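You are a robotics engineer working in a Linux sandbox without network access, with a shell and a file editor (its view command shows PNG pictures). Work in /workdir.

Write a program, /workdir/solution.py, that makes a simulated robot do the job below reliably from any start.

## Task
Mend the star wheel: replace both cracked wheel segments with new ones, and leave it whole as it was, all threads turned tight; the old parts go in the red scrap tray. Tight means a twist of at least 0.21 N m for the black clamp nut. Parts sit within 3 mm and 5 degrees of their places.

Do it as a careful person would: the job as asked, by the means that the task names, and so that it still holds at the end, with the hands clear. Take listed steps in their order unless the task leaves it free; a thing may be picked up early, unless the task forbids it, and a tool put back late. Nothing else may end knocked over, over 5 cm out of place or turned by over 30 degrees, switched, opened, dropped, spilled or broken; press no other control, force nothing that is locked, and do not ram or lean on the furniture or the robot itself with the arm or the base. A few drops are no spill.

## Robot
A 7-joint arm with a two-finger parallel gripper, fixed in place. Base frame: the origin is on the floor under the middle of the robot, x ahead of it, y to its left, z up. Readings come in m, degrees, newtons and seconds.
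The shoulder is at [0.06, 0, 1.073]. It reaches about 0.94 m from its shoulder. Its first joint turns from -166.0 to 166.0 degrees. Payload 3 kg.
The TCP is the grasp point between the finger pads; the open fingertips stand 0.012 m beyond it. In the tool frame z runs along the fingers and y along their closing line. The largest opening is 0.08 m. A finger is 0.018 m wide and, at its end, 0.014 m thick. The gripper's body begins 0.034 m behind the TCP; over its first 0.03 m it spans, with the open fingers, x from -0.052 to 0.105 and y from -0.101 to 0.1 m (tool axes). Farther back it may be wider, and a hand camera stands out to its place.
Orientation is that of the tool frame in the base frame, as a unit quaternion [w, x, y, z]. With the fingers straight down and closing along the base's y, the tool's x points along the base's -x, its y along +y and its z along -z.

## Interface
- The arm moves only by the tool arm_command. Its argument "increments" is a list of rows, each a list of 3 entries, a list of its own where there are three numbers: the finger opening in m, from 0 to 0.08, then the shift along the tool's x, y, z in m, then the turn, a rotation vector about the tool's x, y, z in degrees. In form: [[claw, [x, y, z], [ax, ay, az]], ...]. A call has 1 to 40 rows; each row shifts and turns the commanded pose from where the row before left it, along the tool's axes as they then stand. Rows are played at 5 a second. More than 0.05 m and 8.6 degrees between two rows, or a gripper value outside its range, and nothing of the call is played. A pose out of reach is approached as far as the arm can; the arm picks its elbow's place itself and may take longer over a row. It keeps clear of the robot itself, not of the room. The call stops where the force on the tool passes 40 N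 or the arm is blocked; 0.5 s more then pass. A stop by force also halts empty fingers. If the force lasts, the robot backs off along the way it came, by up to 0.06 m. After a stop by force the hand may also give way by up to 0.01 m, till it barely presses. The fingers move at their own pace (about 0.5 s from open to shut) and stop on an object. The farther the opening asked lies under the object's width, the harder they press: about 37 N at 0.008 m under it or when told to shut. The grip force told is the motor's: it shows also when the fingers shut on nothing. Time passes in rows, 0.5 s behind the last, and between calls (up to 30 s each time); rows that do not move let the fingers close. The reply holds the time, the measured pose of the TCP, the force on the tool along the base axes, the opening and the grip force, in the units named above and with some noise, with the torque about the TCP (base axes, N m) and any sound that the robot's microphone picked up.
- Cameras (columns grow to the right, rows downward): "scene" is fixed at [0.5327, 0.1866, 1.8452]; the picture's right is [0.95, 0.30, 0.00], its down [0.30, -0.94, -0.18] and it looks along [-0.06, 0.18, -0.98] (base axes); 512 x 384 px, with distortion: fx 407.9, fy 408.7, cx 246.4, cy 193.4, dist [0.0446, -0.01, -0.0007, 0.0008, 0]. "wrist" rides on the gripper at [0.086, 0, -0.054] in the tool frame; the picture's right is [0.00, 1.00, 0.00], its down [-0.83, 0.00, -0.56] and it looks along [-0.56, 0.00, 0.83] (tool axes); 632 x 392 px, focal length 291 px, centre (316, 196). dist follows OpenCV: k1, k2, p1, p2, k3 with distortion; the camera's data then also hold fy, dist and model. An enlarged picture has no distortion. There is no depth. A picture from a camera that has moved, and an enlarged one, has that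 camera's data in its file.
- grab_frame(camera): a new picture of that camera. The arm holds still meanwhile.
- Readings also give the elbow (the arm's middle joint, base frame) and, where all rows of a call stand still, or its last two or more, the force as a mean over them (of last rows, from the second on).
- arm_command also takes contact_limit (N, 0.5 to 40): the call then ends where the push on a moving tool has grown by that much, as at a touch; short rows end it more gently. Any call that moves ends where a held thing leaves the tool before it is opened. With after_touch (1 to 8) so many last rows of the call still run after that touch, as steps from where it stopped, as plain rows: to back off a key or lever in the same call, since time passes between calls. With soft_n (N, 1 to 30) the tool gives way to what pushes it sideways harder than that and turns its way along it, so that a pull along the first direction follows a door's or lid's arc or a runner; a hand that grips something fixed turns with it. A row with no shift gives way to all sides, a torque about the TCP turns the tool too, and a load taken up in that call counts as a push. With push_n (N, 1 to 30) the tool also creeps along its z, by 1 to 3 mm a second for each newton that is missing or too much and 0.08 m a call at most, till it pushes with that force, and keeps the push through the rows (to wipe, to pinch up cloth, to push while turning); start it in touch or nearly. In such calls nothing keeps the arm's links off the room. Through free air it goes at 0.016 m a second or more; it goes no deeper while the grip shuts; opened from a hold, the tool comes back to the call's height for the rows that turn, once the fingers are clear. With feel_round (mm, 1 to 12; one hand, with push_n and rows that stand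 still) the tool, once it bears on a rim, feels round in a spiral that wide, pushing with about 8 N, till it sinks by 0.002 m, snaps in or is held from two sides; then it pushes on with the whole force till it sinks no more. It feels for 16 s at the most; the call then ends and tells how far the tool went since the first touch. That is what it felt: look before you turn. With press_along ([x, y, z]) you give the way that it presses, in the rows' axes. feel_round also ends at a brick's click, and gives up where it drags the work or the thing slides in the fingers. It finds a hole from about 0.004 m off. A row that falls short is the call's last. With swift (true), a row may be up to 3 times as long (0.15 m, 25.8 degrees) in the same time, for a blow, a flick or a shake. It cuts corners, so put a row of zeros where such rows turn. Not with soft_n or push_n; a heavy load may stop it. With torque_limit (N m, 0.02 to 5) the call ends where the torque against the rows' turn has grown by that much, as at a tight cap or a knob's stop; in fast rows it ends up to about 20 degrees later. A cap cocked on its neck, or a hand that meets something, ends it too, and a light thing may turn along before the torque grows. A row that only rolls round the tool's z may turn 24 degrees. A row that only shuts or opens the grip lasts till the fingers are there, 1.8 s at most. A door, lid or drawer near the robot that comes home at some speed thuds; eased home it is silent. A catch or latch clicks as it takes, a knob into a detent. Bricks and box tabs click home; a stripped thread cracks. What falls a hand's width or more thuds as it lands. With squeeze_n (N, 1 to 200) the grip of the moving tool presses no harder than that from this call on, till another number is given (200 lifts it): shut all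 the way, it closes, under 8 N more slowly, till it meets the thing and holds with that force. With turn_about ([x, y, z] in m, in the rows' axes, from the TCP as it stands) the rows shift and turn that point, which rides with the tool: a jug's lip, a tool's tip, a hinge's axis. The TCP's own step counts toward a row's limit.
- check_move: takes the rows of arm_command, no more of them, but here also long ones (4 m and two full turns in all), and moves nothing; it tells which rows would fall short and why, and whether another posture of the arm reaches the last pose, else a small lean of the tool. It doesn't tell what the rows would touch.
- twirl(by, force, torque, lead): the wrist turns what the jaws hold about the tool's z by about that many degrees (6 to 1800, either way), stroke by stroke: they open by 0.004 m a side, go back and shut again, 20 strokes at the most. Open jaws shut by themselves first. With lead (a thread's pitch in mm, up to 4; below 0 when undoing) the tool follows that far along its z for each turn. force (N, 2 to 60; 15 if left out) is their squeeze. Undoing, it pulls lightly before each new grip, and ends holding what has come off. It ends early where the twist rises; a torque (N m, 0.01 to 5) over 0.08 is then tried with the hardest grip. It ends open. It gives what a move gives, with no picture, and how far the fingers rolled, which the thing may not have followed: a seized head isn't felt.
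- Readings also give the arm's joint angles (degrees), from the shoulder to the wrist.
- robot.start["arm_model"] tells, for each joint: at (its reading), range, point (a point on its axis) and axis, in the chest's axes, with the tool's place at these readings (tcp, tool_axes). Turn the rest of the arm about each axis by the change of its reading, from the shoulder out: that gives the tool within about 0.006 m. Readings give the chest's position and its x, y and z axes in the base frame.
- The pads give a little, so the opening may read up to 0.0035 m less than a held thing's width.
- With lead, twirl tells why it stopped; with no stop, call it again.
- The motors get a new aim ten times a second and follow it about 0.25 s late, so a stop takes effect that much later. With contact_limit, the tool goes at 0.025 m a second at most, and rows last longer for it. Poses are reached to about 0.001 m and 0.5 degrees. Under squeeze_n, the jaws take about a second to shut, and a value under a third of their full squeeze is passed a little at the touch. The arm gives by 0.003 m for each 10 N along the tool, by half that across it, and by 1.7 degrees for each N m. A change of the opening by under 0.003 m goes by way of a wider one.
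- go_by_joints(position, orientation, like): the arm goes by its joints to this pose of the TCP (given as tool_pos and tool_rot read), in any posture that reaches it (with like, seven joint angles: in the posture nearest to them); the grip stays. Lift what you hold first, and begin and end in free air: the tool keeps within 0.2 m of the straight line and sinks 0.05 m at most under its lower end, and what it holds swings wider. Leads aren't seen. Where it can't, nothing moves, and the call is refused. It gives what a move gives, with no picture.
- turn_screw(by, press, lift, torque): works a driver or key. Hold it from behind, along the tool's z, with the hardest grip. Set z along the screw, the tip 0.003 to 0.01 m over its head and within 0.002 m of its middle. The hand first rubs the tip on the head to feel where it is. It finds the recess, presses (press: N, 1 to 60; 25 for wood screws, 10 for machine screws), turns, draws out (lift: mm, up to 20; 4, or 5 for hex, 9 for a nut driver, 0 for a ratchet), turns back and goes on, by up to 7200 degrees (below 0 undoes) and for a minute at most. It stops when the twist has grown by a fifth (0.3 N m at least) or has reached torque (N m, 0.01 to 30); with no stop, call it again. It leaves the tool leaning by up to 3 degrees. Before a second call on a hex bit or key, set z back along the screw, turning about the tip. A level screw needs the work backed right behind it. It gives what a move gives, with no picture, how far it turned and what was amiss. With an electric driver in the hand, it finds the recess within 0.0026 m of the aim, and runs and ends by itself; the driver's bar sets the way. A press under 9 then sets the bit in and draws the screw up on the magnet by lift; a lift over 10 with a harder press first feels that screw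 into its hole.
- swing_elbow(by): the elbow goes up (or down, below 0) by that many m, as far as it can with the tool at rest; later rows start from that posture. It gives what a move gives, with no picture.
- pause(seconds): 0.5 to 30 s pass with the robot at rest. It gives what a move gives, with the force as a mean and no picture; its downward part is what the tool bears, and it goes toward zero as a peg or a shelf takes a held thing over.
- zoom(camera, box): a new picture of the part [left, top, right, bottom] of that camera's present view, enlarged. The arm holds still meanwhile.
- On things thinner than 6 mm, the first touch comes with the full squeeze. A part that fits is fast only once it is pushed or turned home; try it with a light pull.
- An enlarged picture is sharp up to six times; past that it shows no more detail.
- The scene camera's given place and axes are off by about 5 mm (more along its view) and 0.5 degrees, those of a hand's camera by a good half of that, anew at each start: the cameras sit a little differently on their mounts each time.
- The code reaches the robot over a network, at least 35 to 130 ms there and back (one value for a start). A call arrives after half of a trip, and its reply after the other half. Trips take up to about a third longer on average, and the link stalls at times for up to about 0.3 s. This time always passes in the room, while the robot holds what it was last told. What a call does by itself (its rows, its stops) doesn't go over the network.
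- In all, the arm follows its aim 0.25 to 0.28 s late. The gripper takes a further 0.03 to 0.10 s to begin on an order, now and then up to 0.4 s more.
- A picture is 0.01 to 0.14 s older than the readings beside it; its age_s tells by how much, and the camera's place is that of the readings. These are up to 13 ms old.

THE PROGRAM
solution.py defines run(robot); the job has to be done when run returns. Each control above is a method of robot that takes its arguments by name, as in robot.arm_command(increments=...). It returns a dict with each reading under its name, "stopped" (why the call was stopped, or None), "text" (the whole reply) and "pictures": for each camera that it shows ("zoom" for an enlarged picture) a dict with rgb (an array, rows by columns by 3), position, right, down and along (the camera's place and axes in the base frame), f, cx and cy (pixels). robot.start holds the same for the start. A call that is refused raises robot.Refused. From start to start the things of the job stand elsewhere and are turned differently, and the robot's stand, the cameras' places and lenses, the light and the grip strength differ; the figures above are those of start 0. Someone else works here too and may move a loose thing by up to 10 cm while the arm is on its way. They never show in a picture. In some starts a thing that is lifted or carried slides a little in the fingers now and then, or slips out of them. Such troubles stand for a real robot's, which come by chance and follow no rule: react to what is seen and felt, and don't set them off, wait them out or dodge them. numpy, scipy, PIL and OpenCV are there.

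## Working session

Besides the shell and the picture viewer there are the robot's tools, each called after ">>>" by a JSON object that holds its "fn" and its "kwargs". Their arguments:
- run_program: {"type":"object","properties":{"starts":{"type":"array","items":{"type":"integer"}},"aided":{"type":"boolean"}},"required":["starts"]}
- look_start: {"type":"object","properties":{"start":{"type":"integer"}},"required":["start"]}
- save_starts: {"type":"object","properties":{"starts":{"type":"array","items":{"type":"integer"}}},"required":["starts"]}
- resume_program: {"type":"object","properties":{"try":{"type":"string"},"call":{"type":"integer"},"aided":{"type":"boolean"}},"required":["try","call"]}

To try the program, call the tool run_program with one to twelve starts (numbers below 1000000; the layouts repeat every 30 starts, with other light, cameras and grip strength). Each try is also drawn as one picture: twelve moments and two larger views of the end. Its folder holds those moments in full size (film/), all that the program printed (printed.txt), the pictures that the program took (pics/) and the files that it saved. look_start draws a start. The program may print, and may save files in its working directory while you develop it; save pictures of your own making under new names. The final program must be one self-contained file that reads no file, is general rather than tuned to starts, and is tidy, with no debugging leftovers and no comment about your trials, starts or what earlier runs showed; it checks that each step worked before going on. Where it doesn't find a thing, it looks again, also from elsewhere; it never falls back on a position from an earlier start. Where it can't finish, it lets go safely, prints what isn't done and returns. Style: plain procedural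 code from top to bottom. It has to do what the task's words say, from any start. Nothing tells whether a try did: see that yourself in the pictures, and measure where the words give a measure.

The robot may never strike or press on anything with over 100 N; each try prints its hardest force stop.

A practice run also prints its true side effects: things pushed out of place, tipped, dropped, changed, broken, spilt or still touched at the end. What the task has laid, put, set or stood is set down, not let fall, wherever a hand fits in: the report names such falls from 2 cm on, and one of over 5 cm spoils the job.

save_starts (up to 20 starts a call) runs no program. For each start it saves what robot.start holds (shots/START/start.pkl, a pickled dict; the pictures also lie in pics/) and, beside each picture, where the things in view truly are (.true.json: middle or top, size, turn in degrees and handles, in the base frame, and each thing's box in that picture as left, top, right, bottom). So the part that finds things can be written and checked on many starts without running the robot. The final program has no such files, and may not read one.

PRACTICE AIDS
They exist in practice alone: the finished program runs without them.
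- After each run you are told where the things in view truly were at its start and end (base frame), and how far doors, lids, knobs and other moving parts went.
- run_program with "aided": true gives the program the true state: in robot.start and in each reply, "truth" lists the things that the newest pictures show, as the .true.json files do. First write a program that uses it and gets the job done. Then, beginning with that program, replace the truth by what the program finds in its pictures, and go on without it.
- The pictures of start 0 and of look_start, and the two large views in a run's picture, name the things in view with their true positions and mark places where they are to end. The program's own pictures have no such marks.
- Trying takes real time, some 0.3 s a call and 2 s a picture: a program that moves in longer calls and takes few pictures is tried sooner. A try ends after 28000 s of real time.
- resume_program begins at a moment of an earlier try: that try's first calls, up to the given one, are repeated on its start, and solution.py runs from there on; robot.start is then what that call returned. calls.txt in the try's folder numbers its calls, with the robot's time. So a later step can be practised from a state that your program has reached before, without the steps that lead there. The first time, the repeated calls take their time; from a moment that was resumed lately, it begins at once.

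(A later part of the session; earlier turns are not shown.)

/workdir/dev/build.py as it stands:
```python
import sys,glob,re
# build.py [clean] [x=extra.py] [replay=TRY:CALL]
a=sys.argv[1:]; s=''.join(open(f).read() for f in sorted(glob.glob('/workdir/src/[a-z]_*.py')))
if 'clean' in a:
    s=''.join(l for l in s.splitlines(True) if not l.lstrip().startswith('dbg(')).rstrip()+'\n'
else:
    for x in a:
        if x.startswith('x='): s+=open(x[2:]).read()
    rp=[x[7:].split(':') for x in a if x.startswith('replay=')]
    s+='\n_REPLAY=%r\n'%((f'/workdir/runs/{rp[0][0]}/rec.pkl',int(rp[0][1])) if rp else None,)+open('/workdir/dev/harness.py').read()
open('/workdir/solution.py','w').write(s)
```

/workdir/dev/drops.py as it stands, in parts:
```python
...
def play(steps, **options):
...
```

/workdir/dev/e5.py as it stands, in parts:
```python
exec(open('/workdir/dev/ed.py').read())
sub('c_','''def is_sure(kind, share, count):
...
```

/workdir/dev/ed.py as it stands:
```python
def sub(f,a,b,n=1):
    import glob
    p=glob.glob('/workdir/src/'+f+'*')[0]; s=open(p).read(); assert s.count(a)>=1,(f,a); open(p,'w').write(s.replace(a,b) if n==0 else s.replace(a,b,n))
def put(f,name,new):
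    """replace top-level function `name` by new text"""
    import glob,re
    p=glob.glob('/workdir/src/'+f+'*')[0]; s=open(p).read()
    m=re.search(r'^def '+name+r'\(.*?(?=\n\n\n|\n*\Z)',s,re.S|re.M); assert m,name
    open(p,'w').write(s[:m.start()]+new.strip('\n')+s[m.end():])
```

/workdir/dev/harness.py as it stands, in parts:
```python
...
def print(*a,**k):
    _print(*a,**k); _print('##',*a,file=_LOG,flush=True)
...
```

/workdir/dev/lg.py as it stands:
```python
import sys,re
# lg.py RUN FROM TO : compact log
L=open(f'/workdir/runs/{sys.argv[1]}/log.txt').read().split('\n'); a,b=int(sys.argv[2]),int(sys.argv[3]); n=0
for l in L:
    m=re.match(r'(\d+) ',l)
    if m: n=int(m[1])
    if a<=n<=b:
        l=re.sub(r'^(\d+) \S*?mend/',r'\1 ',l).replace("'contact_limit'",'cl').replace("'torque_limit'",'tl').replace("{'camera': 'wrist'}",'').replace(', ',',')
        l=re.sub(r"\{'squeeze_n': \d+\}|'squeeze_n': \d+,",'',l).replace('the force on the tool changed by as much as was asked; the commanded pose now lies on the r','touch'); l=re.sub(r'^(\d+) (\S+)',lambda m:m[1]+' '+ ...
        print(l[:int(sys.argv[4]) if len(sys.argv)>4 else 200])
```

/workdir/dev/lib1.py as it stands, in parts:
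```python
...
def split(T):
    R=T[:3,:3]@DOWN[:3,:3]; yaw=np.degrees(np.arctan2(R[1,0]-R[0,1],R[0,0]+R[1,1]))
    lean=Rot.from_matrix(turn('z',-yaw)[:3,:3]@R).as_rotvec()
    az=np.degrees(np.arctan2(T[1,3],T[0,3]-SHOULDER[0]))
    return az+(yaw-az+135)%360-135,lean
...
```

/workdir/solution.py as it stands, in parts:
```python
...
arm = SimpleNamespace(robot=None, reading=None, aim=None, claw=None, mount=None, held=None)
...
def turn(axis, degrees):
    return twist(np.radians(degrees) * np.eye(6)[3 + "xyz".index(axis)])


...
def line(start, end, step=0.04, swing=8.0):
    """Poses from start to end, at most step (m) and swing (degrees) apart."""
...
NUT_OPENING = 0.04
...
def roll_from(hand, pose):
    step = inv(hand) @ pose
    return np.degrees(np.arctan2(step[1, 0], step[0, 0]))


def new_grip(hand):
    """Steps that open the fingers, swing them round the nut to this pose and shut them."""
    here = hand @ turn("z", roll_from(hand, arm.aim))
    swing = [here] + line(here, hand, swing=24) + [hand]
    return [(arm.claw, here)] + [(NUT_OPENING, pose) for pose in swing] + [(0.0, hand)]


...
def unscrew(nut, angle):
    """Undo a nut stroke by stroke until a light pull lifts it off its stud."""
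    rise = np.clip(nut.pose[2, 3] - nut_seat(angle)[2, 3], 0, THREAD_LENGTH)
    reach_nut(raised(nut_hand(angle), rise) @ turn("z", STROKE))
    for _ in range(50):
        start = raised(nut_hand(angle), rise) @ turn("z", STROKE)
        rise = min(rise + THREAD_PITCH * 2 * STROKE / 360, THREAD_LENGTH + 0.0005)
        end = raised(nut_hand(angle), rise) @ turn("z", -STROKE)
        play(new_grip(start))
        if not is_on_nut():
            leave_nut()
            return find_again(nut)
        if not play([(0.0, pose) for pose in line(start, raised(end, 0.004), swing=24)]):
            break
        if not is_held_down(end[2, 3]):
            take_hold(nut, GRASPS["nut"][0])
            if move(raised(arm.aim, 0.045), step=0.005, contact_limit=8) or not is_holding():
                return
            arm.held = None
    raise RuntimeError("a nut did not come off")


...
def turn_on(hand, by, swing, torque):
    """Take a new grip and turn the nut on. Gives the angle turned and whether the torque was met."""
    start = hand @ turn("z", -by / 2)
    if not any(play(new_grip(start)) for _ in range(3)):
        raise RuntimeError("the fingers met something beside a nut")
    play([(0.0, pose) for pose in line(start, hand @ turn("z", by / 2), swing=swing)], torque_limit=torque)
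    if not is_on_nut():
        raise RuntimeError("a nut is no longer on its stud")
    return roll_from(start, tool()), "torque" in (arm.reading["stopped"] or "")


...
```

>>> {"fn": "run_program", "kwargs": {"starts": [38,16], "aided": true}}

```text
start 38: the program ran to its end; ended at 1703 s after 843 calls; force stops 3, the hardest at 40 N; side effects: none; picture: runs/035_start38/film.png
truly, at the start (base frame, m): blue wheel segment middle [0.487, 0.346, 0.81], turned -45.0 degrees; blue wheel segment middle [0.337, 0.531, 0.748], turned 158.0 degrees; blue wheel segment middle [0.19, 0.424, 0.748], turned -31.0 degrees; blue wheel segment middle [0.488, 0.227, 0.81], turned -135.0 degrees; round clamp plate middle [0.428, 0.286, 0.846], turned -45.0 degrees; black clamp nut middle [0.459, 0.318, 0.836], turned -45.0 degrees; black clamp nut middle [0.385, 0.298, 0.836], turned -45.0 degrees; black clamp nut middle [0.439, 0.244, 0.836], turned -45.0 degrees; cracked wheel segment middle [0.368, 0.346, 0.81], turned 45.0 degrees; cracked wheel segment middle [0.368, 0.227, 0.81], turned 135.0 degrees; red scrap tray top [0.64, 0.074, 0.744], turned -45.0 degrees
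truly, at the end (base frame, m): blue wheel segment middle [0.487, 0.346, 0.81], turned -45.0 degrees; blue wheel segment middle [0.368, 0.227, 0.81], turned 135.0 degrees; blue wheel segment middle [0.368, 0.346, 0.81], turned 45.0 degrees; blue wheel segment middle [0.487, 0.227, 0.81], turned -135.0 degrees; round clamp plate middle [0.428, 0.287, 0.846], turned -45.0 degrees; black clamp nut middle [0.459, 0.318, 0.836], turned -34.0 degrees; black clamp nut middle [0.385, 0.298, 0.836], turned -34.0 degrees; black clamp nut middle [0.439, 0.244, 0.836], turned -35.0 degrees; cracked wheel segment middle [0.609, 0.11, 0.752], turned 45.0 degrees; cracked wheel segment middle [0.678, 0.039, 0.752], turned -135.0 degrees; red scrap tray top [0.64, 0.074, 0.744], turned -45.0 degrees; red scrap tray middle [0.64, 0.074, 0.757], turned -45.0 degrees; leaflet middle [0.655, 0.507, 0.873], turned -50.0 degrees
The cracked segment slipped out.
Looking for the cracked segment.
The cracked segment slipped out.
Looking for the new segment.
nut 0 left at -33 degrees short of that at each limit [(0.21, 25), (0.3, 17), (0.4, 14)] back at -34
nut 120 left at -31 degrees short of that at each limit [(0.21, 20), (0.3, 14), (0.4, 12)] back at -35
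nut 240 left at -35 degrees short of that at each limit [(0.21, 25), (0.3, 20), (0.4, 13)] back at -35
The wheel is mended, its nuts are tight and the cracked segments lie in the tray.

start 16: the program ran to its end; ended at 1664 s after 852 calls; force stops 0; side effects: none; picture: runs/035_start16/film.png
truly, at the start (base frame, m): blue wheel segment middle [0.452, 0.523, 0.81], turned -45.0 degrees; blue wheel segment middle [0.232, 0.768, 0.748], turned 126.0 degrees; blue wheel segment middle [0.154, 0.559, 0.748], turned 177.0 degrees; blue wheel segment middle [0.452, 0.403, 0.81], turned -135.0 degrees; round clamp plate middle [0.392, 0.463, 0.846], turned -45.0 degrees; black clamp nut middle [0.423, 0.494, 0.836], turned -45.0 degrees; black clamp nut middle [0.35, 0.475, 0.836], turned -45.0 degrees; black clamp nut middle [0.404, 0.421, 0.836], turned -45.0 degrees; cracked wheel segment middle [0.333, 0.523, 0.81], turned 45.0 degrees; cracked wheel segment middle [0.333, 0.403, 0.81], turned 135.0 degrees; red scrap tray top [0.605, 0.251, 0.744], turned -45.0 degrees
truly, at the end (base frame, m): blue wheel segment middle [0.452, 0.523, 0.81], turned -45.0 degrees; blue wheel segment middle [0.333, 0.523, 0.81], turned 45.0 degrees; blue wheel segment middle [0.333, 0.403, 0.81], turned 135.0 degrees; blue wheel segment middle [0.452, 0.403, 0.81], turned -135.0 degrees; round clamp plate middle [0.393, 0.463, 0.846], turned -45.0 degrees; black clamp nut middle [0.423, 0.494, 0.836], turned -56.0 degrees; black clamp nut middle [0.35, 0.475, 0.836], turned -54.0 degrees; black clamp nut middle [0.404, 0.421, 0.836], turned -25.0 degrees; cracked wheel segment middle [0.572, 0.283, 0.752], turned 45.0 degrees; cracked wheel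 segment middle [0.641, 0.214, 0.752], turned -135.0 degrees; red scrap tray top [0.605, 0.251, 0.744], turned -45.0 degrees; red scrap tray middle [0.605, 0.251, 0.757], turned -45.0 degrees; leaflet middle [0.66, 0.668, 0.873], turned -53.0 degrees
The plate slipped out.
nut 0 left at -56 degrees short of that at each limit [(0.21, 7), (0.3, 21), (0.4, 14)] back at -56
nut 120 left at -53 degrees short of that at each limit [(0.21, 15), (0.3, 16), (0.4, 11)] back at -54
nut 240 left at -25 degrees short of that at each limit [(0.21, 23), (0.3, 16), (0.4, 12)] back at -25
The wheel is mended, its nuts are tight and the cracked segments lie in the tray.
```

```bash
cd /workdir && grep -n "^##\|passed its limit" runs/035_start38/log.txt | cut -c1-210; echo; grep -n "^##" runs/035_start16/log.txt | cut -c1-120; for r in 035_start38 035_start16; do grep -B3 "slipped out" runs/$r/log.txt | cut -c1-330; done
```

```text
272:## The cracked segment slipped out.
316:## Looking for the cracked segment.
349:## The cracked segment slipped out.
445:## Looking for the new segment.
890:## nut 0 left at -33 degrees short of that at each limit [(0.21, 25), (0.3, 17), (0.4, 14)] back at -34
907:781 mend/inspect 5 {'squeeze_n': 25} t 1546.2 [0.3854, 0.2978, 0.8437] F [0.5, -1.0, 0.0] T -0.07 w 0.0292 26 ['stops so far: 1, the hardest at 40 N', 'stopped in row 5: the force on the tool passed its lim
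921:795 mend/inspect 5 {'squeeze_n': 25} t 1586.5 [0.3853, 0.2981, 0.8435] F [0.3, 0.0, 0.3] T -0.05 w 0.0293 25 ['stops so far: 2, the hardest at 40 N', 'stopped in row 5: the force on the tool passed its limi
925:799 mend/inspect/turn_on/<genexpr> 7 {'squeeze_n': 25} t 1604.7 [0.3851, 0.2977, 0.8439] F [0.0, -1.1, 2.0] T -0.02 w 0.029 26 ['stops so far: 3, the hardest at 40 N', 'stopped in row 7: the force on the to
928:## nut 120 left at -31 degrees short of that at each limit [(0.21, 20), (0.3, 14), (0.4, 12)] back at -35
968:## nut 240 left at -35 degrees short of that at each limit [(0.21, 25), (0.3, 20), (0.4, 13)] back at -35
972:## The wheel is mended, its nuts are tight and the cracked segments lie in the tray.

418:## The plate slipped out.
869:## nut 0 left at -56 degrees short of that at each limit [(0.21, 7), (0.3, 21), (0.4, 14)] back at -56
913:## nut 120 left at -53 degrees short of that at each limit [(0.21, 15), (0.3, 16), (0.4, 11)] back at -54
954:## nut 240 left at -25 degrees short of that at each limit [(0.21, 23), (0.3, 16), (0.4, 12)] back at -25
958:## The wheel is mended, its nuts are tight and the cracked segments lie in the tray.
232 mend/scrap/bring/pick_up/lift/move 2 {'squeeze_n': 200, 'contact_limit': 15} t 459.2 [0.3697, 0.3443, 0.8201] F [2.6, 0.8, -1.9] T 0.02 w 0.0502 32 
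233 mend/scrap/bring/pick_up/lift/move 7 {'squeeze_n': 200, 'contact_limit': 15} t 461.2 [0.3695, 0.3444, 0.8557] F [0.0, 0.6, -2.4] T 0.0 w 0.0502 32 
234 mend/scrap/bring/put_in_tray/carry_over/travel 29 {'squeeze_n': 200} t 465.2 [0.5136, 0.1998, 0.8679] F [1.3, -1.5, 0.2] T 0.0 w 0.0 20 ['stopped in row 18: the held thing left the tool; the commanded pose is now the measured one']
## The cracked segment slipped out.
--
290 mend/scrap/bring/pick_up/grip 1 {'squeeze_n': 25} t 576.5 [0.0185, 0.5982, 0.7549] F [0.4, -0.3, 0.0] T -0.03 w 0.0504 24 
291 mend/scrap/bring/pick_up/lift/move 2 {'squeeze_n': 200, 'contact_limit': 15} t 577.5 [0.0187, 0.5979, 0.7585] F [0.6, 0.1, -1.1] T 0.03 w 0.0504 32 
292 mend/scrap/bring/pick_up/lift/move 7 {'squeeze_n': 200, 'contact_limit': 15} t 579.7 [0.0188, 0.5981, 0.7933] F [1.3, -0.1, -0.1] T -0.03 w 0.0 22 ['stopped in row 7: the held thing left the tool; the commanded pose is now the measured one']
## The cracked segment slipped out.
351 mend/bring/pick_up/lift/move 2 {'squeeze_n': 200, 'contact_limit': 15} t 632.1 [0.0308, 0.7374, 0.7877] F [0.2, -1.1, -4.7] T -0.01 w 0.0175 39 
352 mend/bring/pick_up/lift/move 7 {'squeeze_n': 200, 'contact_limit': 15} t 634.1 [0.0303, 0.7389, 0.8249] F [0.1, 0.1, -4.8] T -0.05 w 0.0175 39 
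353 mend/bring/put_plate_on/put_in_place/carry_over/travel 39 {'squeeze_n': 200} t 636.5 [0.0598, 0.7137, 0.886] F [0.3, -0.8, 0.3] T -0.01 w 0.0001 30 ['stopped in row 9: the held thing left the tool; the commanded pose is now the measured one']
## The plate slipped out.
```

View /workdir/runs/035_start38/film.png

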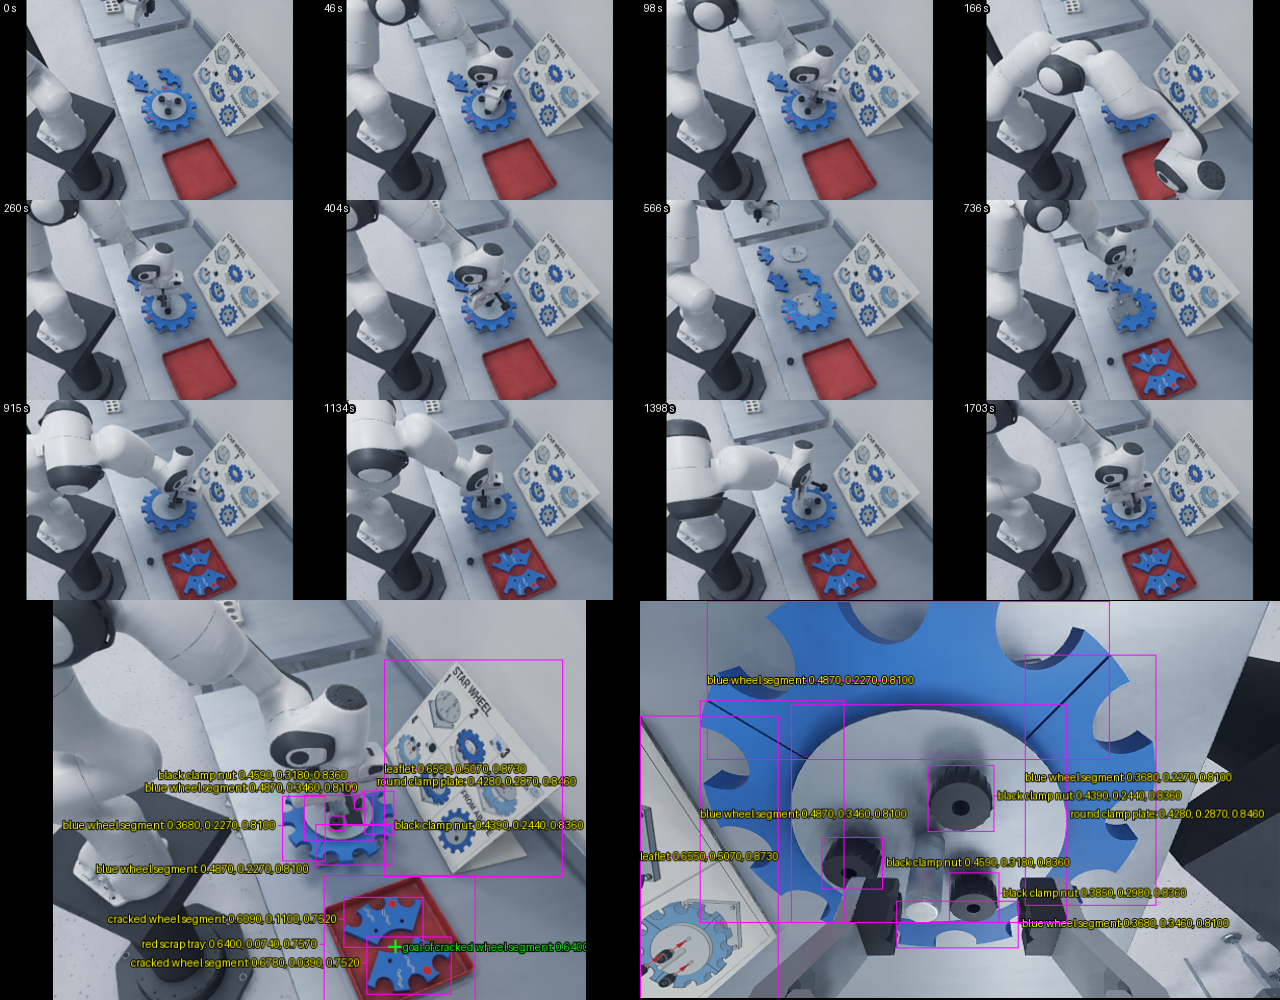

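```bash
cd /workdir && python3 - <<'EOF'
import pickle, numpy as np
r=pickle.load(open('runs/035_start38/rec.pkl','rb'))
for n in (780,781,795,799):
    name,kw,rep=r[n]
    print(n,name,[(round(a,3),np.round(np.array(b)*1000,2).tolist(),np.round(c,1).tolist()) for a,b,c in kw['increments']])
    print('   ',[l[:400] for l in rep['text'].split('\n') if not l.startswith(('truth','chest','elbow'))])
    print('   ',[ (t['centre'],t['yaw']) for t in rep['truth'] if 'nut' in t['name']])
EOF
python3 dev/lg.py 035_start38 755 802 150; grep -l "passed its limit" runs/02[3-9]*/log.txt runs/03*/log.txt
```

```text
780 arm_command [(0.0, [0.0, 0.0, 0.0], [0.0, 0.0, -4.0]), (0.0, [-0.0, -0.0, 0.0], [0.0, 0.0, -4.0]), (0.0, [0.0, 0.0, 0.0], [0.0, 0.0, -4.0]), (0.0, [-0.0, 0.0, 0.0], [0.0, 0.0, -4.0]), (0.0, [0.0, -0.0, 0.0], [0.0, 0.0, -4.0])]
    ['clock: 1544.0', 'tool_pos: [0.386, 0.2978, 0.8437]', 'tool_rot: [0.0, 0.999, -0.049, 0.002]', 'contact_force: [-0.1, 1.0, -0.9]', 'ft_torque: [-0.31, 0.07, -0.36]', 'width: 0.0285', 'grip_force: 29.9', 'joint angles: [-28.0, 23.3, 64.0, 145.8, -44.1, 30.9, -100.7]', "joints allow a turn about the tool's z of: [240.0, -120.0]"]
    [([0.459, 0.318, 0.836], -34.0), ([0.385, 0.298, 0.836], -21.0), ([0.439, 0.244, 0.836], -35.0)]
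781 arm_command [(0.0, [0.0, 0.0, 0.0], [0.0, 0.0, 0.0]), (0.04, [0.0, 0.0, 0.0], [0.0, 0.0, -0.0]), (0.04, [0.0, 0.0, 0.0], [0.0, 0.0, 20.0]), (0.04, [0.0, 0.0, 0.0], [0.0, 0.0, 0.0]), (0.0, [0.0, 0.0, 0.0], [0.0, 0.0, -0.0])]
    ['clock: 1546.2', 'tool_pos: [0.3854, 0.2978, 0.8437]', 'tool_rot: [0.0, 0.976, -0.216, 0.002]', 'contact_force: [0.5, -1.0, 0.0]', 'mean force: [-0.05, 0.07, -0.14]', 'ft_torque: [-0.07, 0.14, -0.07]', 'width: 0.0292', 'grip_force: 25.5', 'joint angles: [-24.6, 20.5, 61.2, 146.4, -39.6, 29.1, -84.4]', "joints allow a turn about the tool's z of: [220.0, -140.0]", 'stops so far: 1, the hardest at 40 N', 'stopped in row 5: the force on the tool passed its limit at 40 N (the readings are from after the stop); the commanded pose is now the measured one']
    [([0.459, 0.318, 0.836], -34.0), ([0.385, 0.298, 0.836], -20.0), ([0.439, 0.244, 0.836], -35.0)]
795 arm_command [(0.0, [0.0, 0.0, 0.0], [0.0, 0.0, 0.0]), (0.04, [0.0, 0.0, 0.0], [0.0, 0.0, -0.0]), (0.04, [0.0, 0.0, 0.0], [0.0, 0.0, 20.0]), (0.04, [0.0, 0.0, 0.0], [0.0, 0.0, 0.0]), (0.0, [0.0, 0.0, 0.0], [0.0, 0.0, -0.0])]
    ['clock: 1586.5', 'tool_pos: [0.3853, 0.2981, 0.8435]', 'tool_rot: [0.0, 0.978, -0.211, -0.002]', 'contact_force: [0.3, 0.0, 0.3]', 'mean force: [-0.23, -0.12, 0.68]', 'ft_torque: [0.15, 0.06, -0.05]', 'width: 0.0293', 'grip_force: 25.2', 'joint angles: [-23.5, 19.9, 60.1, 146.5, -37.5, 28.8, -86.5]', "joints allow a turn about the tool's z of: [230.0, -140.0]", 'stops so far: 2, the hardest at 40 N', 'stopped in row 5: the force on the tool passed its limit at 40 N (the readings are from after the stop); the commanded pose is now the measured one']
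    [([0.459, 0.318, 0.836], -34.0), ([0.385, 0.298, 0.836], 3.0), ([0.439, 0.244, 0.836], -35.0)]
799 arm_command [(0.0, [0.63, 0.05, 0.65], [-0.0, -0.1, 0.0]), (0.04, [0.0, 0.0, 0.0], [0.0, 0.0, 0.0]), (0.04, [0.0, 0.0, 0.0], [0.0, 0.0, -16.3]), (0.04, [0.0, 0.0, 0.0], [0.0, 0.0, -16.3]), (0.04, [0.0, 0.0, 0.0], [0.0, 0.0, -16.3]), (0.04, [0.0, -0.0, 0.0], [0.0, 0.0, 0.0]), (0.0, [-0.0, 0.0, 0.0], [0.0, 0.0, 0.0])]
    ['clock: 1604.7', 'tool_pos: [0.3851, 0.2977, 0.8439]', 'tool_rot: [0.002, 0.991, 0.136, -0.001]', 'contact_force: [0.0, -1.1, 2.0]', 'mean force: [-0.04, 0.09, 0.42]', 'ft_torque: [-0.04, -0.09, -0.02]', 'width: 0.029', 'grip_force: 25.5', 'joint angles: [-29.5, 24.8, 65.6, 145.5, -45.5, 32.5, -121.0]', "joints allow a turn about the tool's z of: [270.0, -100.0]", 'stops so far: 3, the hardest at 40 N', 'stopped in row 7: the force on the tool passed its limit at 40 N (the readings are from after the stop); the commanded pose is now the measured one']
    [([0.459, 0.318, 0.836], -34.0), ([0.385, 0.298, 0.836], -19.0), ([0.439, 0.244, 0.836], -35.0)]
755 inspect 6  t 1491.0 [0.4586,0.3174,0.8438] F [0.3,0.1,-0.5] T 0.02 w 0.0293 25 
756 inspect 40 {tl: 0.4} t 1500.8 [0.4589,0.3176,0.8437] F [-0.9,0.9,0.3] T -0.25 w 0.0287 30 ['stopped in row 34: the torque grew by the amount asked
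757 inspect/turn_on/<genexpr> 7  t 1503.4 [0.4587,0.3178,0.8437] F [0.7,-0.5,1.0] T -0.14 w 0.0293 25 
758 inspect/turn_on 24 {tl: 0.6} t 1508.0 [0.4592,0.3181,0.8436] F [0.2,1.2,-1.1] T -0.26 w 0.0284 30 ['stopped in row 13: the torque grew by the amou
759 inspect/turn_on/<genexpr> 6  t 1510.6 [0.4589,0.3178,0.8449] F [-0.3,-0.2,0.3] T 0.19 w 0.0285 25 
760 inspect/turn_on 24 {tl: 0.6} t 1511.6 [0.4589,0.3178,0.8448] F [-0.3,0.4,0.0] T -0.27 w 0.0284 32 ['stopped in row 3: the torque grew by the amoun
761 inspect/turn_on/<genexpr> 5  t 1513.9 [0.4589,0.3179,0.8442] F [0.0,1.0,-0.2] T -0.06 w 0.0285 26 
762 inspect/turn_on 24 {tl: 0.6} t 1515.1 [0.459,0.3182,0.8442] F [1.2,0.9,0.2] T -0.38 w 0.0284 32 ['stopped in row 3: the torque grew by the amount 
763 inspect/turn_on/<genexpr> 5  t 1517.4 [0.4589,0.3181,0.8442] F [-0.1,-0.5,0.7] T 0.05 w 0.0287 25 
764 inspect/turn_on 24 {tl: 0.6} t 1523.9 [0.4581,0.3173,0.8441] F [1.3,-0.7,-0.8] T 0.18 w 0.0288 32 
## nut 0 left at -33 degrees short of that at each limit [(0.21,25),(0.3,17),(0.4,14)] back at -34
765 inspect/leave_nut/grip 1  t 1525.2 [0.458,0.3172,0.844] F [-0.5,0.7,-0.5] T -0.04 w 0.0397 0 
766 inspect/leave_nut/move 3  t 1526.4 [0.4585,0.3172,0.9036] F [-0.2,0.2,-0.3] T -0.01 w 0.0397 0 
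767 inspect/grip 1  t 1527.1 [0.4586,0.3173,0.9038] F [0.4,0.3,-0.1] T 0.03 w 0.0397 0 
768 inspect/travel 22  t 1532.1 [0.3855,0.2968,0.9045] F [0.5,-0.3,0.4] T -0.01 w 0.0397 0 
769 inspect/look grab_frame  
770 inspect/reach_nut/grip 1  t 1533.0 [0.3856,0.2968,0.9045] F [0.5,0.2,-0.8] T 0.01 w 0.0397 0 
771 inspect/reach_nut/travel 2  t 1533.9 [0.3855,0.2968,0.9045] F [0.9,0.3,-0.3] T 0.01 w 0.0397 0 
772 inspect/reach_nut/move 1  t 1534.8 [0.3845,0.2968,0.8691] F [-0.1,-0.4,0.3] T 0.01 w 0.0397 0 
773 reach_nut/settle/move 1  t 1535.6 [0.3857,0.2981,0.8693] F [0.7,0.2,-0.3] T 0.04 w 0.0397 0 
774 reach_nut/settle/move 1  t 1536.3 [0.3859,0.298,0.8692] F [-0.6,0.5,0.2] T -0.01 w 0.0397 0 
775 reach_nut/settle/move 1  t 1537.1 [0.3849,0.2977,0.868] F [-0.2,-0.3,-0.2] T -0.01 w 0.0397 0 
776 reach_nut/settle/move 1  t 1537.9 [0.3854,0.2972,0.8697] F [0.5,0.3,0.0] T -0.02 w 0.0397 0 
777 reach_nut/settle/move 1  t 1538.6 [0.3853,0.2973,0.8687] F [0.6,-0.6,0.5] T -0.05 w 0.0397 0 
778 inspect/reach_nut/move 5 {cl: 6} t 1540.2 [0.3856,0.2976,0.8437] F [-0.1,0.7,-0.3] T -0.02 w 0.0397 0 
779 inspect 5  t 1542.5 [0.386,0.2975,0.8435] F [3.0,1.9,-0.2] T 0.06 w 0.029 25 
780 inspect 5  t 1544.0 [0.386,0.2978,0.8437] F [-0.1,1.0,-0.9] T -0.36 w 0.0285 30 
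781 inspect 5  t 1546.2 [0.3854,0.2978,0.8437] F [0.5,-1.0,0.0] T -0.07 w 0.0292 26 ['stops so far: 1,the hardest at 40 N','stopped in row 5: the forc
782 inspect 6  t 1548.0 [0.3854,0.2978,0.8438] F [0.5,0.6,-0.1] T -0.07 w 0.0291 31 ['stops so far: 1,the hardest at 40 N']
783 inspect 5  t 1550.2 [0.3856,0.2977,0.8438] F [-0.6,-2.3,1.0] T -0.09 w 0.029 25 ['stops so far: 1,the hardest at 40 N']
784 inspect 5  t 1551.8 [0.3857,0.2978,0.8438] F [3.1,3.2,0.7] T 0.02 w 0.0291 32 ['stops so far: 1,the hardest at 40 N']
785 inspect 5  t 1554.1 [0.3854,0.2978,0.8437] F [-0.9,0.2,0.4] T 0.0 w 0.0295 25 ['stops so far: 1,the hardest at 40 N']
786 inspect 40 {tl: 0.21} t 1561.2 [0.3854,0.2978,0.8436] F [-0.9,2.9,0.1] T -0.08 w 0.0289 32 ['stops so far: 1,the hardest at 40 N','stopped in row 
787 inspect 5  t 1563.1 [0.3853,0.298,0.8443] F [0.9,-0.2,0.3] T -0.02 w 0.0289 25 ['stops so far: 1,the hardest at 40 N']
788 inspect 5  t 1564.7 [0.3853,0.298,0.8443] F [0.1,0.9,0.4] T -0.01 w 0.0288 32 ['stops so far: 1,the hardest at 40 N']
789 inspect 5  t 1566.9 [0.3851,0.2981,0.8442] F [0.1,0.9,0.0] T -0.03 w 0.0293 25 ['stops so far: 1,the hardest at 40 N']
790 inspect 3  t 1568.0 [0.3851,0.2981,0.8442] F [0.4,0.4,-1.1] T -0.02 w 0.0295 32 ['stops so far: 1,the hardest at 40 N']
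791 inspect 6  t 1570.8 [0.3849,0.2979,0.8435] F [0.6,-1.0,1.2] T 0.0 w 0.0295 25 ['stops so far: 1,the hardest at 40 N']
792 inspect 40 {tl: 0.3} t 1580.6 [0.3847,0.2984,0.8437] F [-2.0,-1.2,1.9] T -0.17 w 0.0284 30 ['stops so far: 1,the hardest at 40 N','stopped in row 
793 inspect 5  t 1582.8 [0.3852,0.2981,0.8438] F [0.6,-0.1,0.4] T -0.02 w 0.029 25 ['stops so far: 1,the hardest at 40 N']
794 inspect 5  t 1584.3 [0.3852,0.298,0.8438] F [-0.1,0.6,-0.2] T 0.07 w 0.0292 32 ['stops so far: 1,the hardest at 40 N']
795 inspect 5  t 1586.5 [0.3853,0.2981,0.8435] F [0.3,0.0,0.3] T -0.05 w 0.0293 25 ['stops so far: 2,the hardest at 40 N','stopped in row 5: the force
796 inspect 4  t 1588.7 [0.3853,0.298,0.8435] F [1.0,1.3,-0.3] T 0.0 w 0.0292 32 ['stops so far: 2,the hardest at 40 N']
797 inspect 5  t 1592.2 [0.3847,0.2978,0.845] F [0.2,-0.7,3.0] T 0.06 w 0.0293 25 ['stops so far: 2,the hardest at 40 N']
798 inspect 40 {tl: 0.4} t 1601.9 [0.3848,0.2981,0.8446] F [-0.9,-0.5,1.4] T -0.04 w 0.0286 30 ['stops so far: 2,the hardest at 40 N','stopped in row 
799 inspect/turn_on/<genexpr> 7  t 1604.7 [0.3851,0.2977,0.8439] F [0.0,-1.1,2.0] T -0.02 w 0.029 26 ['stops so far: 3,the hardest at 40 N','stopped i
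800 inspect/turn_on/<genexpr> 5  t 1606.6 [0.3851,0.2977,0.8439] F [0.2,0.1,-0.4] T 0.06 w 0.029 25 ['stops so far: 3,the hardest at 40 N']
801 inspect/turn_on 24 {tl: 0.6} t 1614.4 [0.3852,0.2977,0.8438] F [-1.1,0.7,-1.3] T 0.14 w 0.0288 31 ['stops so far: 3,the hardest at 40 N']
## nut 120 left at -31 degrees short of that at each limit [(0.21,20),(0.3,14),(0.4,12)] back at -35
802 inspect/leave_nut/grip 1  t 1615.3 [0.3853,0.2977,0.8438] F [-0.1,0.3,0.2] T 0.02 w 0.0397 0 ['stops so far: 3,the hardest at 40 N']
runs/024_start23/log.txt
runs/024_start9/log.txt
runs/025_start19/log.txt
runs/025_start25/log.txt
runs/025_start26/log.txt
runs/031_start38/log.txt
runs/035_start38/log.txt
```

```bash
cd /workdir && cat > /tmp/e.py <<'EOF'
exec(open('/workdir/dev/ed.py').read())
put('f_','new_grip','''
def grip_anew(hand):
    """Open the fingers, swing them round the nut to this pose and shut them."""
    for _ in range(3):
        here = hand @ turn("z", roll_from(hand, arm.aim))
        swing = [here] + line(here, hand, swing=24) + [hand]
        if play([(arm.claw, here)] + [(NUT_OPENING, pose) for pose in swing] + [(0.0, hand)]):
            return
    raise RuntimeError("the fingers met something beside a nut")
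''')
sub('f_','        play(new_grip(start))\n','        grip_anew(start)\n')
sub('f_','''    if not any(play(new_grip(start)) for _ in range(3)):
        raise RuntimeError("the fingers met something beside a nut")
''','    grip_anew(start)\n')
EOF
python3 /tmp/e.py; grep -n "new_grip\|grip_anew" src/*.py; sed -i 's/_P, _SEED, _KINDS, _MAX = .*/_P, _SEED, _KINDS, _MAX = 0.4, 7, ("nut", "plate", "segment"), 4/' dev/drops.py; python3 dev/build.py x=dev/drops.py; python3 -m pyflakes solution.py 2>/dev/null | head
```

```text
src/f_job.py:17:def grip_anew(hand):
src/f_job.py:66:        grip_anew(start)
src/f_job.py:111:    grip_anew(start)
```

>>> {"fn": "run_program", "kwargs": {"starts": [1,4,9,12,19,22,25,26], "aided": true}}

```text
start 1: the program ran to its end; ended at 1646 s after 846 calls; force stops 0; side effects: none; picture: runs/036_start1/film.png
truly, at the start (base frame, m): blue wheel segment middle [0.594, 0.452, 0.81], turned -45.0 degrees; blue wheel segment middle [0.433, 0.641, 0.748], turned -11.0 degrees; blue wheel segment middle [0.203, 0.565, 0.748], turned -54.0 degrees; blue wheel segment middle [0.594, 0.333, 0.81], turned -135.0 degrees; round clamp plate middle [0.534, 0.393, 0.846], turned -45.0 degrees; black clamp nut middle [0.565, 0.424, 0.836], turned -45.0 degrees; black clamp nut middle [0.491, 0.404, 0.836], turned -45.0 degrees; black clamp nut middle [0.545, 0.35, 0.836], turned -45.0 degrees; cracked wheel segment middle [0.474, 0.452, 0.81], turned 45.0 degrees; cracked wheel segment middle [0.474, 0.333, 0.81], turned 135.0 degrees; red scrap tray top [0.746, 0.18, 0.744], turned -45.0 degrees
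truly, at the end (base frame, m): blue wheel segment middle [0.594, 0.452, 0.81], turned -45.0 degrees; blue wheel segment middle [0.473, 0.333, 0.81], turned 135.0 degrees; blue wheel segment middle [0.474, 0.453, 0.81], turned 45.0 degrees; blue wheel segment middle [0.593, 0.333, 0.81], turned -135.0 degrees; round clamp plate middle [0.535, 0.393, 0.846], turned -45.0 degrees; black clamp nut middle [0.565, 0.424, 0.836], turned -23.0 degrees; black clamp nut middle [0.491, 0.404, 0.836], turned -37.0 degrees; black clamp nut middle [0.545, 0.35, 0.836], turned -54.0 degrees; cracked wheel segment middle [0.715, 0.216, 0.752], turned 45.0 degrees; cracked wheel segment middle [0.784, 0.143, 0.752], turned 45.0 degrees; red scrap tray top [0.746, 0.18, 0.744], turned -45.0 degrees; red scrap tray middle [0.746, 0.18, 0.757], turned -45.0 degrees
DROP cracked segment [0.601 0.326 0.869]
The cracked segment slipped out.
Looking for the cracked segment.
DROP cracked segment [0.489 0.327 0.855]
The cracked segment slipped out.
DROP cracked segment [0.488 0.189 0.854]
The cracked segment slipped out.
DROP new segment [0.293 0.526 0.828]
The new segment slipped out.
The wheel is mended, its nuts are tight and the cracked segments lie in the tray.

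start 4: the program ran to its end; ended at 1591 s after 821 calls; force stops 0; side effects: none; picture: runs/036_start4/film.png
truly, at the start (base frame, m): blue wheel segment middle [0.558, 0.417, 0.81], turned -45.0 degrees; blue wheel segment middle [0.388, 0.613, 0.748], turned -112.0 degrees; blue wheel segment middle [0.294, 0.436, 0.748], turned -30.0 degrees; blue wheel segment middle [0.558, 0.297, 0.81], turned -135.0 degrees; round clamp plate middle [0.498, 0.357, 0.846], turned -45.0 degrees; black clamp nut middle [0.53, 0.388, 0.836], turned -45.0 degrees; black clamp nut middle [0.456, 0.369, 0.836], turned -45.0 degrees; black clamp nut middle [0.51, 0.315, 0.836], turned -45.0 degrees; cracked wheel segment middle [0.439, 0.417, 0.81], turned 45.0 degrees; cracked wheel segment middle [0.439, 0.297, 0.81], turned 135.0 degrees; red scrap tray top [0.711, 0.145, 0.744], turned -45.0 degrees
truly, at the end (base frame, m): blue wheel segment middle [0.558, 0.417, 0.81], turned -45.0 degrees; blue wheel segment middle [0.439, 0.418, 0.81], turned 45.0 degrees; blue wheel segment middle [0.439, 0.297, 0.81], turned 135.0 degrees; blue wheel segment middle [0.558, 0.297, 0.81], turned -135.0 degrees; round clamp plate middle [0.5, 0.357, 0.846], turned -45.0 degrees; black clamp nut middle [0.53, 0.388, 0.836], turned -34.0 degrees; black clamp nut middle [0.456, 0.369, 0.836], turned -35.0 degrees; black clamp nut middle [0.51, 0.315, 0.836], turned -41.0 degrees; cracked wheel segment middle [0.678, 0.179, 0.752], turned 45.0 degrees; cracked wheel segment middle [0.748, 0.109, 0.752], turned -134.0 degrees; red scrap tray top [0.711, 0.145, 0.744], turned -45.0 degrees; red scrap tray middle [0.711, 0.145, 0.757], turned -45.0 degrees
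DROP plate [0.272 0.541 0.881]
The plate slipped out.
Looking for the plate.
DROP new segment [0.292 0.434 0.809]
The new segment slipped out.
DROP new segment [0.319 0.409 0.856]
The new segment slipped out.
DROP new segment [0.398 0.57  0.833]
The new segment slipped out.
The wheel is mended, its nuts are tight and the cracked segments lie in the tray.

start 9: the program ran to its end; ended at 948 s after 493 calls; force stops 0; side effects: none; picture: runs/036_start9/film.png
truly, at the start (base frame, m): blue wheel segment middle [0.558, 0.417, 0.81], turned -45.0 degrees; blue wheel segment middle [0.285, 0.556, 0.748], turned -116.0 degrees; blue wheel segment middle [0.586, 0.469, 0.748], turned -59.0 degrees; blue wheel segment middle [0.558, 0.297, 0.81], turned -135.0 degrees; round clamp plate middle [0.499, 0.357, 0.846], turned -45.0 degrees; black clamp nut middle [0.53, 0.388, 0.836], turned -45.0 degrees; black clamp nut middle [0.456, 0.368, 0.836], turned -45.0 degrees; black clamp nut middle [0.51, 0.315, 0.836], turned -45.0 degrees; cracked wheel segment middle [0.439, 0.417, 0.81], turned 45.0 degrees; cracked wheel segment middle [0.439, 0.297, 0.81], turned 135.0 degrees; red scrap tray top [0.711, 0.145, 0.744], turned -45.0 degrees
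truly, at the end (base frame, m): blue wheel segment middle [0.558, 0.417, 0.81], turned -45.0 degrees; blue wheel segment middle [0.438, 0.417, 0.81], turned 45.0 degrees; blue wheel segment middle [0.439, 0.297, 0.81], turned 135.0 degrees; blue wheel segment middle [0.558, 0.297, 0.81], turned -135.0 degrees; round clamp plate middle [0.499, 0.358, 0.846], turned -45.0 degrees; black clamp nut middle [0.581, 0.266, 0.75], turned -167.0 degrees; black clamp nut middle [0.52, 0.101, 0.75], turned -153.0 degrees; black clamp nut middle [0.572, 0.049, 0.75], turned -99.0 degrees; cracked wheel segment middle [0.677, 0.179, 0.752], turned 45.0 degrees; cracked wheel segment middle [0.747, 0.11, 0.752], turned -135.0 degrees; red scrap tray top [0.711, 0.145, 0.744], turned -45.0 degrees; red scrap tray middle [0.711, 0.145, 0.757], turned -45.0 degrees; leaflet middle [0.708, 0.632, 0.873], turned -40.0 degrees
The segment is in the way of the new segment.
Looking for the new segment.
DROP new segment [0.203 0.462 0.822]
The new segment slipped out.
Looking for the new segment.
DROP nut [0.608 0.235 0.87 ]
The nut slipped out.
Stopped because the hand can't get at the nut. Not done: put the nuts back and tighten them; check the result.

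start 12: the program ran to its end; ended at 538 s after 233 calls; force stops 0; side effects: none; picture: runs/036_start12/film.png
truly, at the start (base frame, m): blue wheel segment middle [0.452, 0.452, 0.81], turned -45.0 degrees; blue wheel segment middle [0.201, 0.794, 0.748], turned -77.0 degrees; blue wheel segment middle [0.26, 0.501, 0.748], turned 59.0 degrees; blue wheel segment middle [0.452, 0.333, 0.81], turned -135.0 degrees; round clamp plate middle [0.392, 0.393, 0.846], turned -45.0 degrees; black clamp nut middle [0.423, 0.424, 0.836], turned -45.0 degrees; black clamp nut middle [0.35, 0.404, 0.836], turned -45.0 degrees; black clamp nut middle [0.404, 0.35, 0.836], turned -45.0 degrees; cracked wheel segment middle [0.333, 0.452, 0.81], turned 45.0 degrees; cracked wheel segment middle [0.333, 0.333, 0.81], turned 135.0 degrees; red scrap tray top [0.605, 0.18, 0.744], turned -45.0 degrees
truly, at the end (base frame, m): blue wheel segment middle [0.452, 0.452, 0.81], turned -45.0 degrees; blue wheel segment middle [0.201, 0.794, 0.748], turned -77.0 degrees; blue wheel segment middle [0.26, 0.501, 0.748], turned 59.0 degrees; blue wheel segment middle [0.452, 0.333, 0.81], turned -135.0 degrees; round clamp plate middle [0.392, 0.393, 0.846], turned -45.0 degrees; black clamp nut middle [0.711, 0.308, 0.75], turned -10.0 degrees; black clamp nut middle [0.429, 0.291, 0.75], turned 90.0 degrees; black clamp nut middle [0.404, 0.35, 0.836], turned -45.0 degrees; cracked wheel segment middle [0.333, 0.452, 0.81], turned 45.0 degrees; cracked wheel segment middle [0.333, 0.333, 0.81], turned 135.0 degrees; red scrap tray top [0.605, 0.18, 0.744], turned -45.0 degrees; red scrap tray middle [0.605, 0.18, 0.757], turned -45.0 degrees; leaflet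 middle [0.585, 0.67, 0.873], turned -37.0 degrees
DROP nut [0.484 0.385 0.918]
The nut slipped out.
Looking for the nut.
Stopped because the nut was not found again. Not done: take off the nuts and the plate; put the cracked segments in the tray; fit the new segments and the plate; put the nuts back and tighten them; check the result.

start 19: the program ran to its end; ended at 604 s after 290 calls; force stops 1, the hardest at 40 N; side effects: none; picture: runs/036_start19/film.png
truly, at the start (base frame, m): blue wheel segment middle [0.417, 0.488, 0.81], turned -45.0 degrees; blue wheel segment middle [0.158, 0.698, 0.748], turned 114.0 degrees; blue wheel segment middle [-0.009, 0.623, 0.748], turned 119.0 degrees; blue wheel segment middle [0.417, 0.368, 0.81], turned -135.0 degrees; round clamp plate middle [0.357, 0.428, 0.846], turned -45.0 degrees; black clamp nut middle [0.388, 0.459, 0.836], turned -45.0 degrees; black clamp nut middle [0.315, 0.439, 0.836], turned -45.0 degrees; black clamp nut middle [0.368, 0.385, 0.836], turned -45.0 degrees; cracked wheel segment middle [0.297, 0.488, 0.81], turned 45.0 degrees; cracked wheel segment middle [0.297, 0.368, 0.81], turned 135.0 degrees; red scrap tray top [0.569, 0.216, 0.744], turned -45.0 degrees; leaflet middle [0.574, 0.596, 0.873], turned -51.0 degrees
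truly, at the end (base frame, m): blue wheel segment middle [0.417, 0.488, 0.81], turned -45.0 degrees; blue wheel segment middle [0.158, 0.698, 0.748], turned 114.0 degrees; blue wheel segment middle [-0.009, 0.623, 0.748], turned 119.0 degrees; blue wheel segment middle [0.417, 0.368, 0.81], turned -135.0 degrees; round clamp plate middle [0.357, 0.428, 0.846], turned -45.0 degrees; black clamp nut middle [0.685, 0.098, 0.75], turned -81.0 degrees; black clamp nut middle [0.315, 0.439, 0.844], turned 11.0 degrees; black clamp nut middle [0.368, 0.385, 0.836], turned -45.0 degrees; cracked wheel segment middle [0.297, 0.488, 0.81], turned 45.0 degrees; cracked wheel segment middle [0.297, 0.368, 0.81], turned 135.0 degrees; red scrap tray top [0.569, 0.216, 0.744], turned -45.0 degrees; leaflet middle [0.574, 0.596, 0.873], turned -51.0 degrees; red scrap tray middle [0.569, 0.216, 0.757], turned -45.0 degrees
DROP nut [0.62  0.177 0.844]
The nut slipped out.
Looking for the nut.
DROP nut [0.685 0.098 0.812]
The nut slipped out.
Looking for the nut.
Looking for the nut.
DROP nut [0.315 0.439 0.903]
The nut slipped out.
Stopped because a nut did not come off. Not done: take off the nuts and the plate; put the cracked segments in the tray; fit the new segments and the plate; put the nuts back and tighten them; check the result.

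start 22: the program ran to its end; ended at 1162 s after 569 calls; force stops 0; side effects: none; picture: runs/036_start22/film.png
truly, at the start (base frame, m): blue wheel segment middle [0.523, 0.523, 0.81], turned -45.0 degrees; blue wheel segment middle [0.344, 0.779, 0.748], turned 153.0 degrees; blue wheel segment middle [0.149, 0.639, 0.748], turned 146.0 degrees; blue wheel segment middle [0.523, 0.403, 0.81], turned -135.0 degrees; round clamp plate middle [0.463, 0.463, 0.846], turned -45.0 degrees; black clamp nut middle [0.494, 0.494, 0.836], turned -45.0 degrees; black clamp nut middle [0.421, 0.475, 0.836], turned -45.0 degrees; black clamp nut middle [0.475, 0.421, 0.836], turned -45.0 degrees; cracked wheel segment middle [0.403, 0.523, 0.81], turned 45.0 degrees; cracked wheel segment middle [0.403, 0.403, 0.81], turned 135.0 degrees; red scrap tray top [0.675, 0.251, 0.744], turned -45.0 degrees; red scrap tray middle [0.675, 0.251, 0.757], turned -45.0 degrees
truly, at the end (base frame, m): blue wheel segment middle [0.523, 0.523, 0.81], turned -45.0 degrees; blue wheel segment middle [0.403, 0.404, 0.81], turned 135.0 degrees; blue wheel segment middle [0.369, 0.532, 0.781], turned 54.0 degrees; blue wheel segment middle [0.523, 0.403, 0.81], turned -135.0 degrees; round clamp plate middle [0.062, 0.781, 0.768], turned 45.0 degrees; black clamp nut middle [0.748, 0.091, 0.75], turned -41.0 degrees; black clamp nut middle [0.483, 0.208, 0.75], turned -132.0 degrees; black clamp nut middle [0.759, 0.018, 0.75], turned -34.0 degrees; cracked wheel segment middle [0.713, 0.216, 0.752], turned 45.0 degrees; cracked wheel segment middle [0.642, 0.283, 0.752], turned 45.0 degrees; red scrap tray top [0.675, 0.251, 0.744], turned -45.0 degrees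; leaflet middle [0.727, 0.676, 0.873], turned -38.0 degrees; red scrap tray middle [0.675, 0.251, 0.757], turned -45.0 degrees
DROP nut [0.668 0.148 0.852]
The nut slipped out.
Looking for the nut.
DROP plate [0.314 0.581 0.89 ]
The plate slipped out.
Looking for the segment.
Looking for the segment.
Looking for the plate.
DROP cracked segment [0.227 0.48  0.839]
The cracked segment slipped out.
Looking for the new segment.
DROP new segment [0.367 0.539 0.858]
The new segment slipped out.
Stopped because the hand can't get at the new segment. Not done: fit the new segments and the plate; put the nuts back and tighten them; check the result.

start 25: the program ran to its end; ended at 1008 s after 506 calls; force stops 0; side effects: none; picture: runs/036_start25/film.png
truly, at the start (base frame, m): blue wheel segment middle [0.558, 0.488, 0.81], turned -45.0 degrees; blue wheel segment middle [0.28, 0.698, 0.748], turned -61.0 degrees; blue wheel segment middle [0.265, 0.477, 0.748], turned -61.0 degrees; blue wheel segment middle [0.558, 0.368, 0.81], turned -135.0 degrees; round clamp plate middle [0.498, 0.428, 0.846], turned -45.0 degrees; black clamp nut middle [0.53, 0.459, 0.836], turned -45.0 degrees; black clamp nut middle [0.456, 0.439, 0.836], turned -45.0 degrees; black clamp nut middle [0.51, 0.385, 0.836], turned -45.0 degrees; cracked wheel segment middle [0.439, 0.488, 0.81], turned 45.0 degrees; cracked wheel segment middle [0.439, 0.368, 0.81], turned 135.0 degrees; red scrap tray top [0.711, 0.216, 0.744], turned -45.0 degrees
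truly, at the end (base frame, m): blue wheel segment middle [0.558, 0.487, 0.81], turned -45.0 degrees; blue wheel segment middle [0.438, 0.488, 0.81], turned 45.0 degrees; blue wheel segment middle [0.439, 0.368, 0.81], turned 135.0 degrees; blue wheel segment middle [0.558, 0.368, 0.81], turned -135.0 degrees; round clamp plate middle [0.499, 0.429, 0.846], turned -45.0 degrees; black clamp nut middle [0.716, 0.09, 0.759], turned 45.0 degrees; black clamp nut middle [0.52, 0.174, 0.75], turned -129.0 degrees; black clamp nut middle [0.573, 0.119, 0.75], turned -105.0 degrees; cracked wheel segment middle [0.75, 0.181, 0.752], turned -135.0 degrees; cracked wheel segment middle [0.677, 0.249, 0.752], turned 45.0 degrees; red scrap tray top [0.711, 0.216, 0.744], turned -45.0 degrees; red scrap tray middle [0.711, 0.216, 0.757], turned -45.0 degrees
DROP nut [0.521 0.173 0.828]
The nut slipped out.
DROP plate [0.179 0.665 0.878]
The plate slipped out.
Looking for the plate.
DROP cracked segment [0.482 0.444 0.869]
The cracked segment slipped out.
Looking for the cracked segment.
DROP nut [0.729 0.078 0.823]
The nut slipped out.
Stopped because the hand can't get at the nut. Not done: put the nuts back and tighten them; check the result.

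start 26: the program ran to its end; ended at 1805 s after 898 calls; force stops 0; side effects: none; picture: runs/036_start26/film.png
truly, at the start (base frame, m): blue wheel segment middle [0.629, 0.488, 0.81], turned -45.0 degrees; blue wheel segment middle [0.445, 0.67, 0.748], turned 60.0 degrees; blue wheel segment middle [0.278, 0.565, 0.748], turned 157.0 degrees; blue wheel segment middle [0.629, 0.368, 0.81], turned -135.0 degrees; round clamp plate middle [0.569, 0.428, 0.846], turned -45.0 degrees; black clamp nut middle [0.6, 0.459, 0.836], turned -45.0 degrees; black clamp nut middle [0.527, 0.439, 0.836], turned -45.0 degrees; black clamp nut middle [0.581, 0.385, 0.836], turned -45.0 degrees; cracked wheel segment middle [0.509, 0.488, 0.81], turned 45.0 degrees; cracked wheel segment middle [0.509, 0.368, 0.81], turned 135.0 degrees; red scrap tray top [0.781, 0.216, 0.744], turned -45.0 degrees
truly, at the end (base frame, m): blue wheel segment middle [0.629, 0.488, 0.81], turned -45.0 degrees; blue wheel segment middle [0.509, 0.368, 0.81], turned 135.0 degrees; blue wheel segment middle [0.509, 0.488, 0.81], turned 45.0 degrees; blue wheel segment middle [0.629, 0.368, 0.81], turned -135.0 degrees; round clamp plate middle [0.569, 0.428, 0.846], turned -45.0 degrees; black clamp nut middle [0.6, 0.459, 0.836], turned 8.0 degrees; black clamp nut middle [0.527, 0.439, 0.836], turned -33.0 degrees; black clamp nut middle [0.581, 0.385, 0.836], turned 25.0 degrees; cracked wheel segment middle [0.747, 0.252, 0.752], turned 45.0 degrees; cracked wheel segment middle [0.819, 0.178, 0.752], turned -135.0 degrees; red scrap tray top [0.781, 0.216, 0.744], turned -45.0 degrees; red scrap tray middle [0.781, 0.216, 0.757], turned -45.0 degrees
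DROP nut [0.591 0.173 0.873]
The nut slipped out.
Looking for the nut.
DROP nut [0.595 0.346 0.892]
The nut slipped out.
Looking for the nut.
DROP plate [0.333 0.625 0.883]
The plate slipped out.
Looking for the plate.
DROP cracked segment [0.778 0.205 0.842]
The cracked segment slipped out.
Looking for the cracked segment.
The wheel is mended, its nuts are tight and the cracked segments lie in the tray.
```

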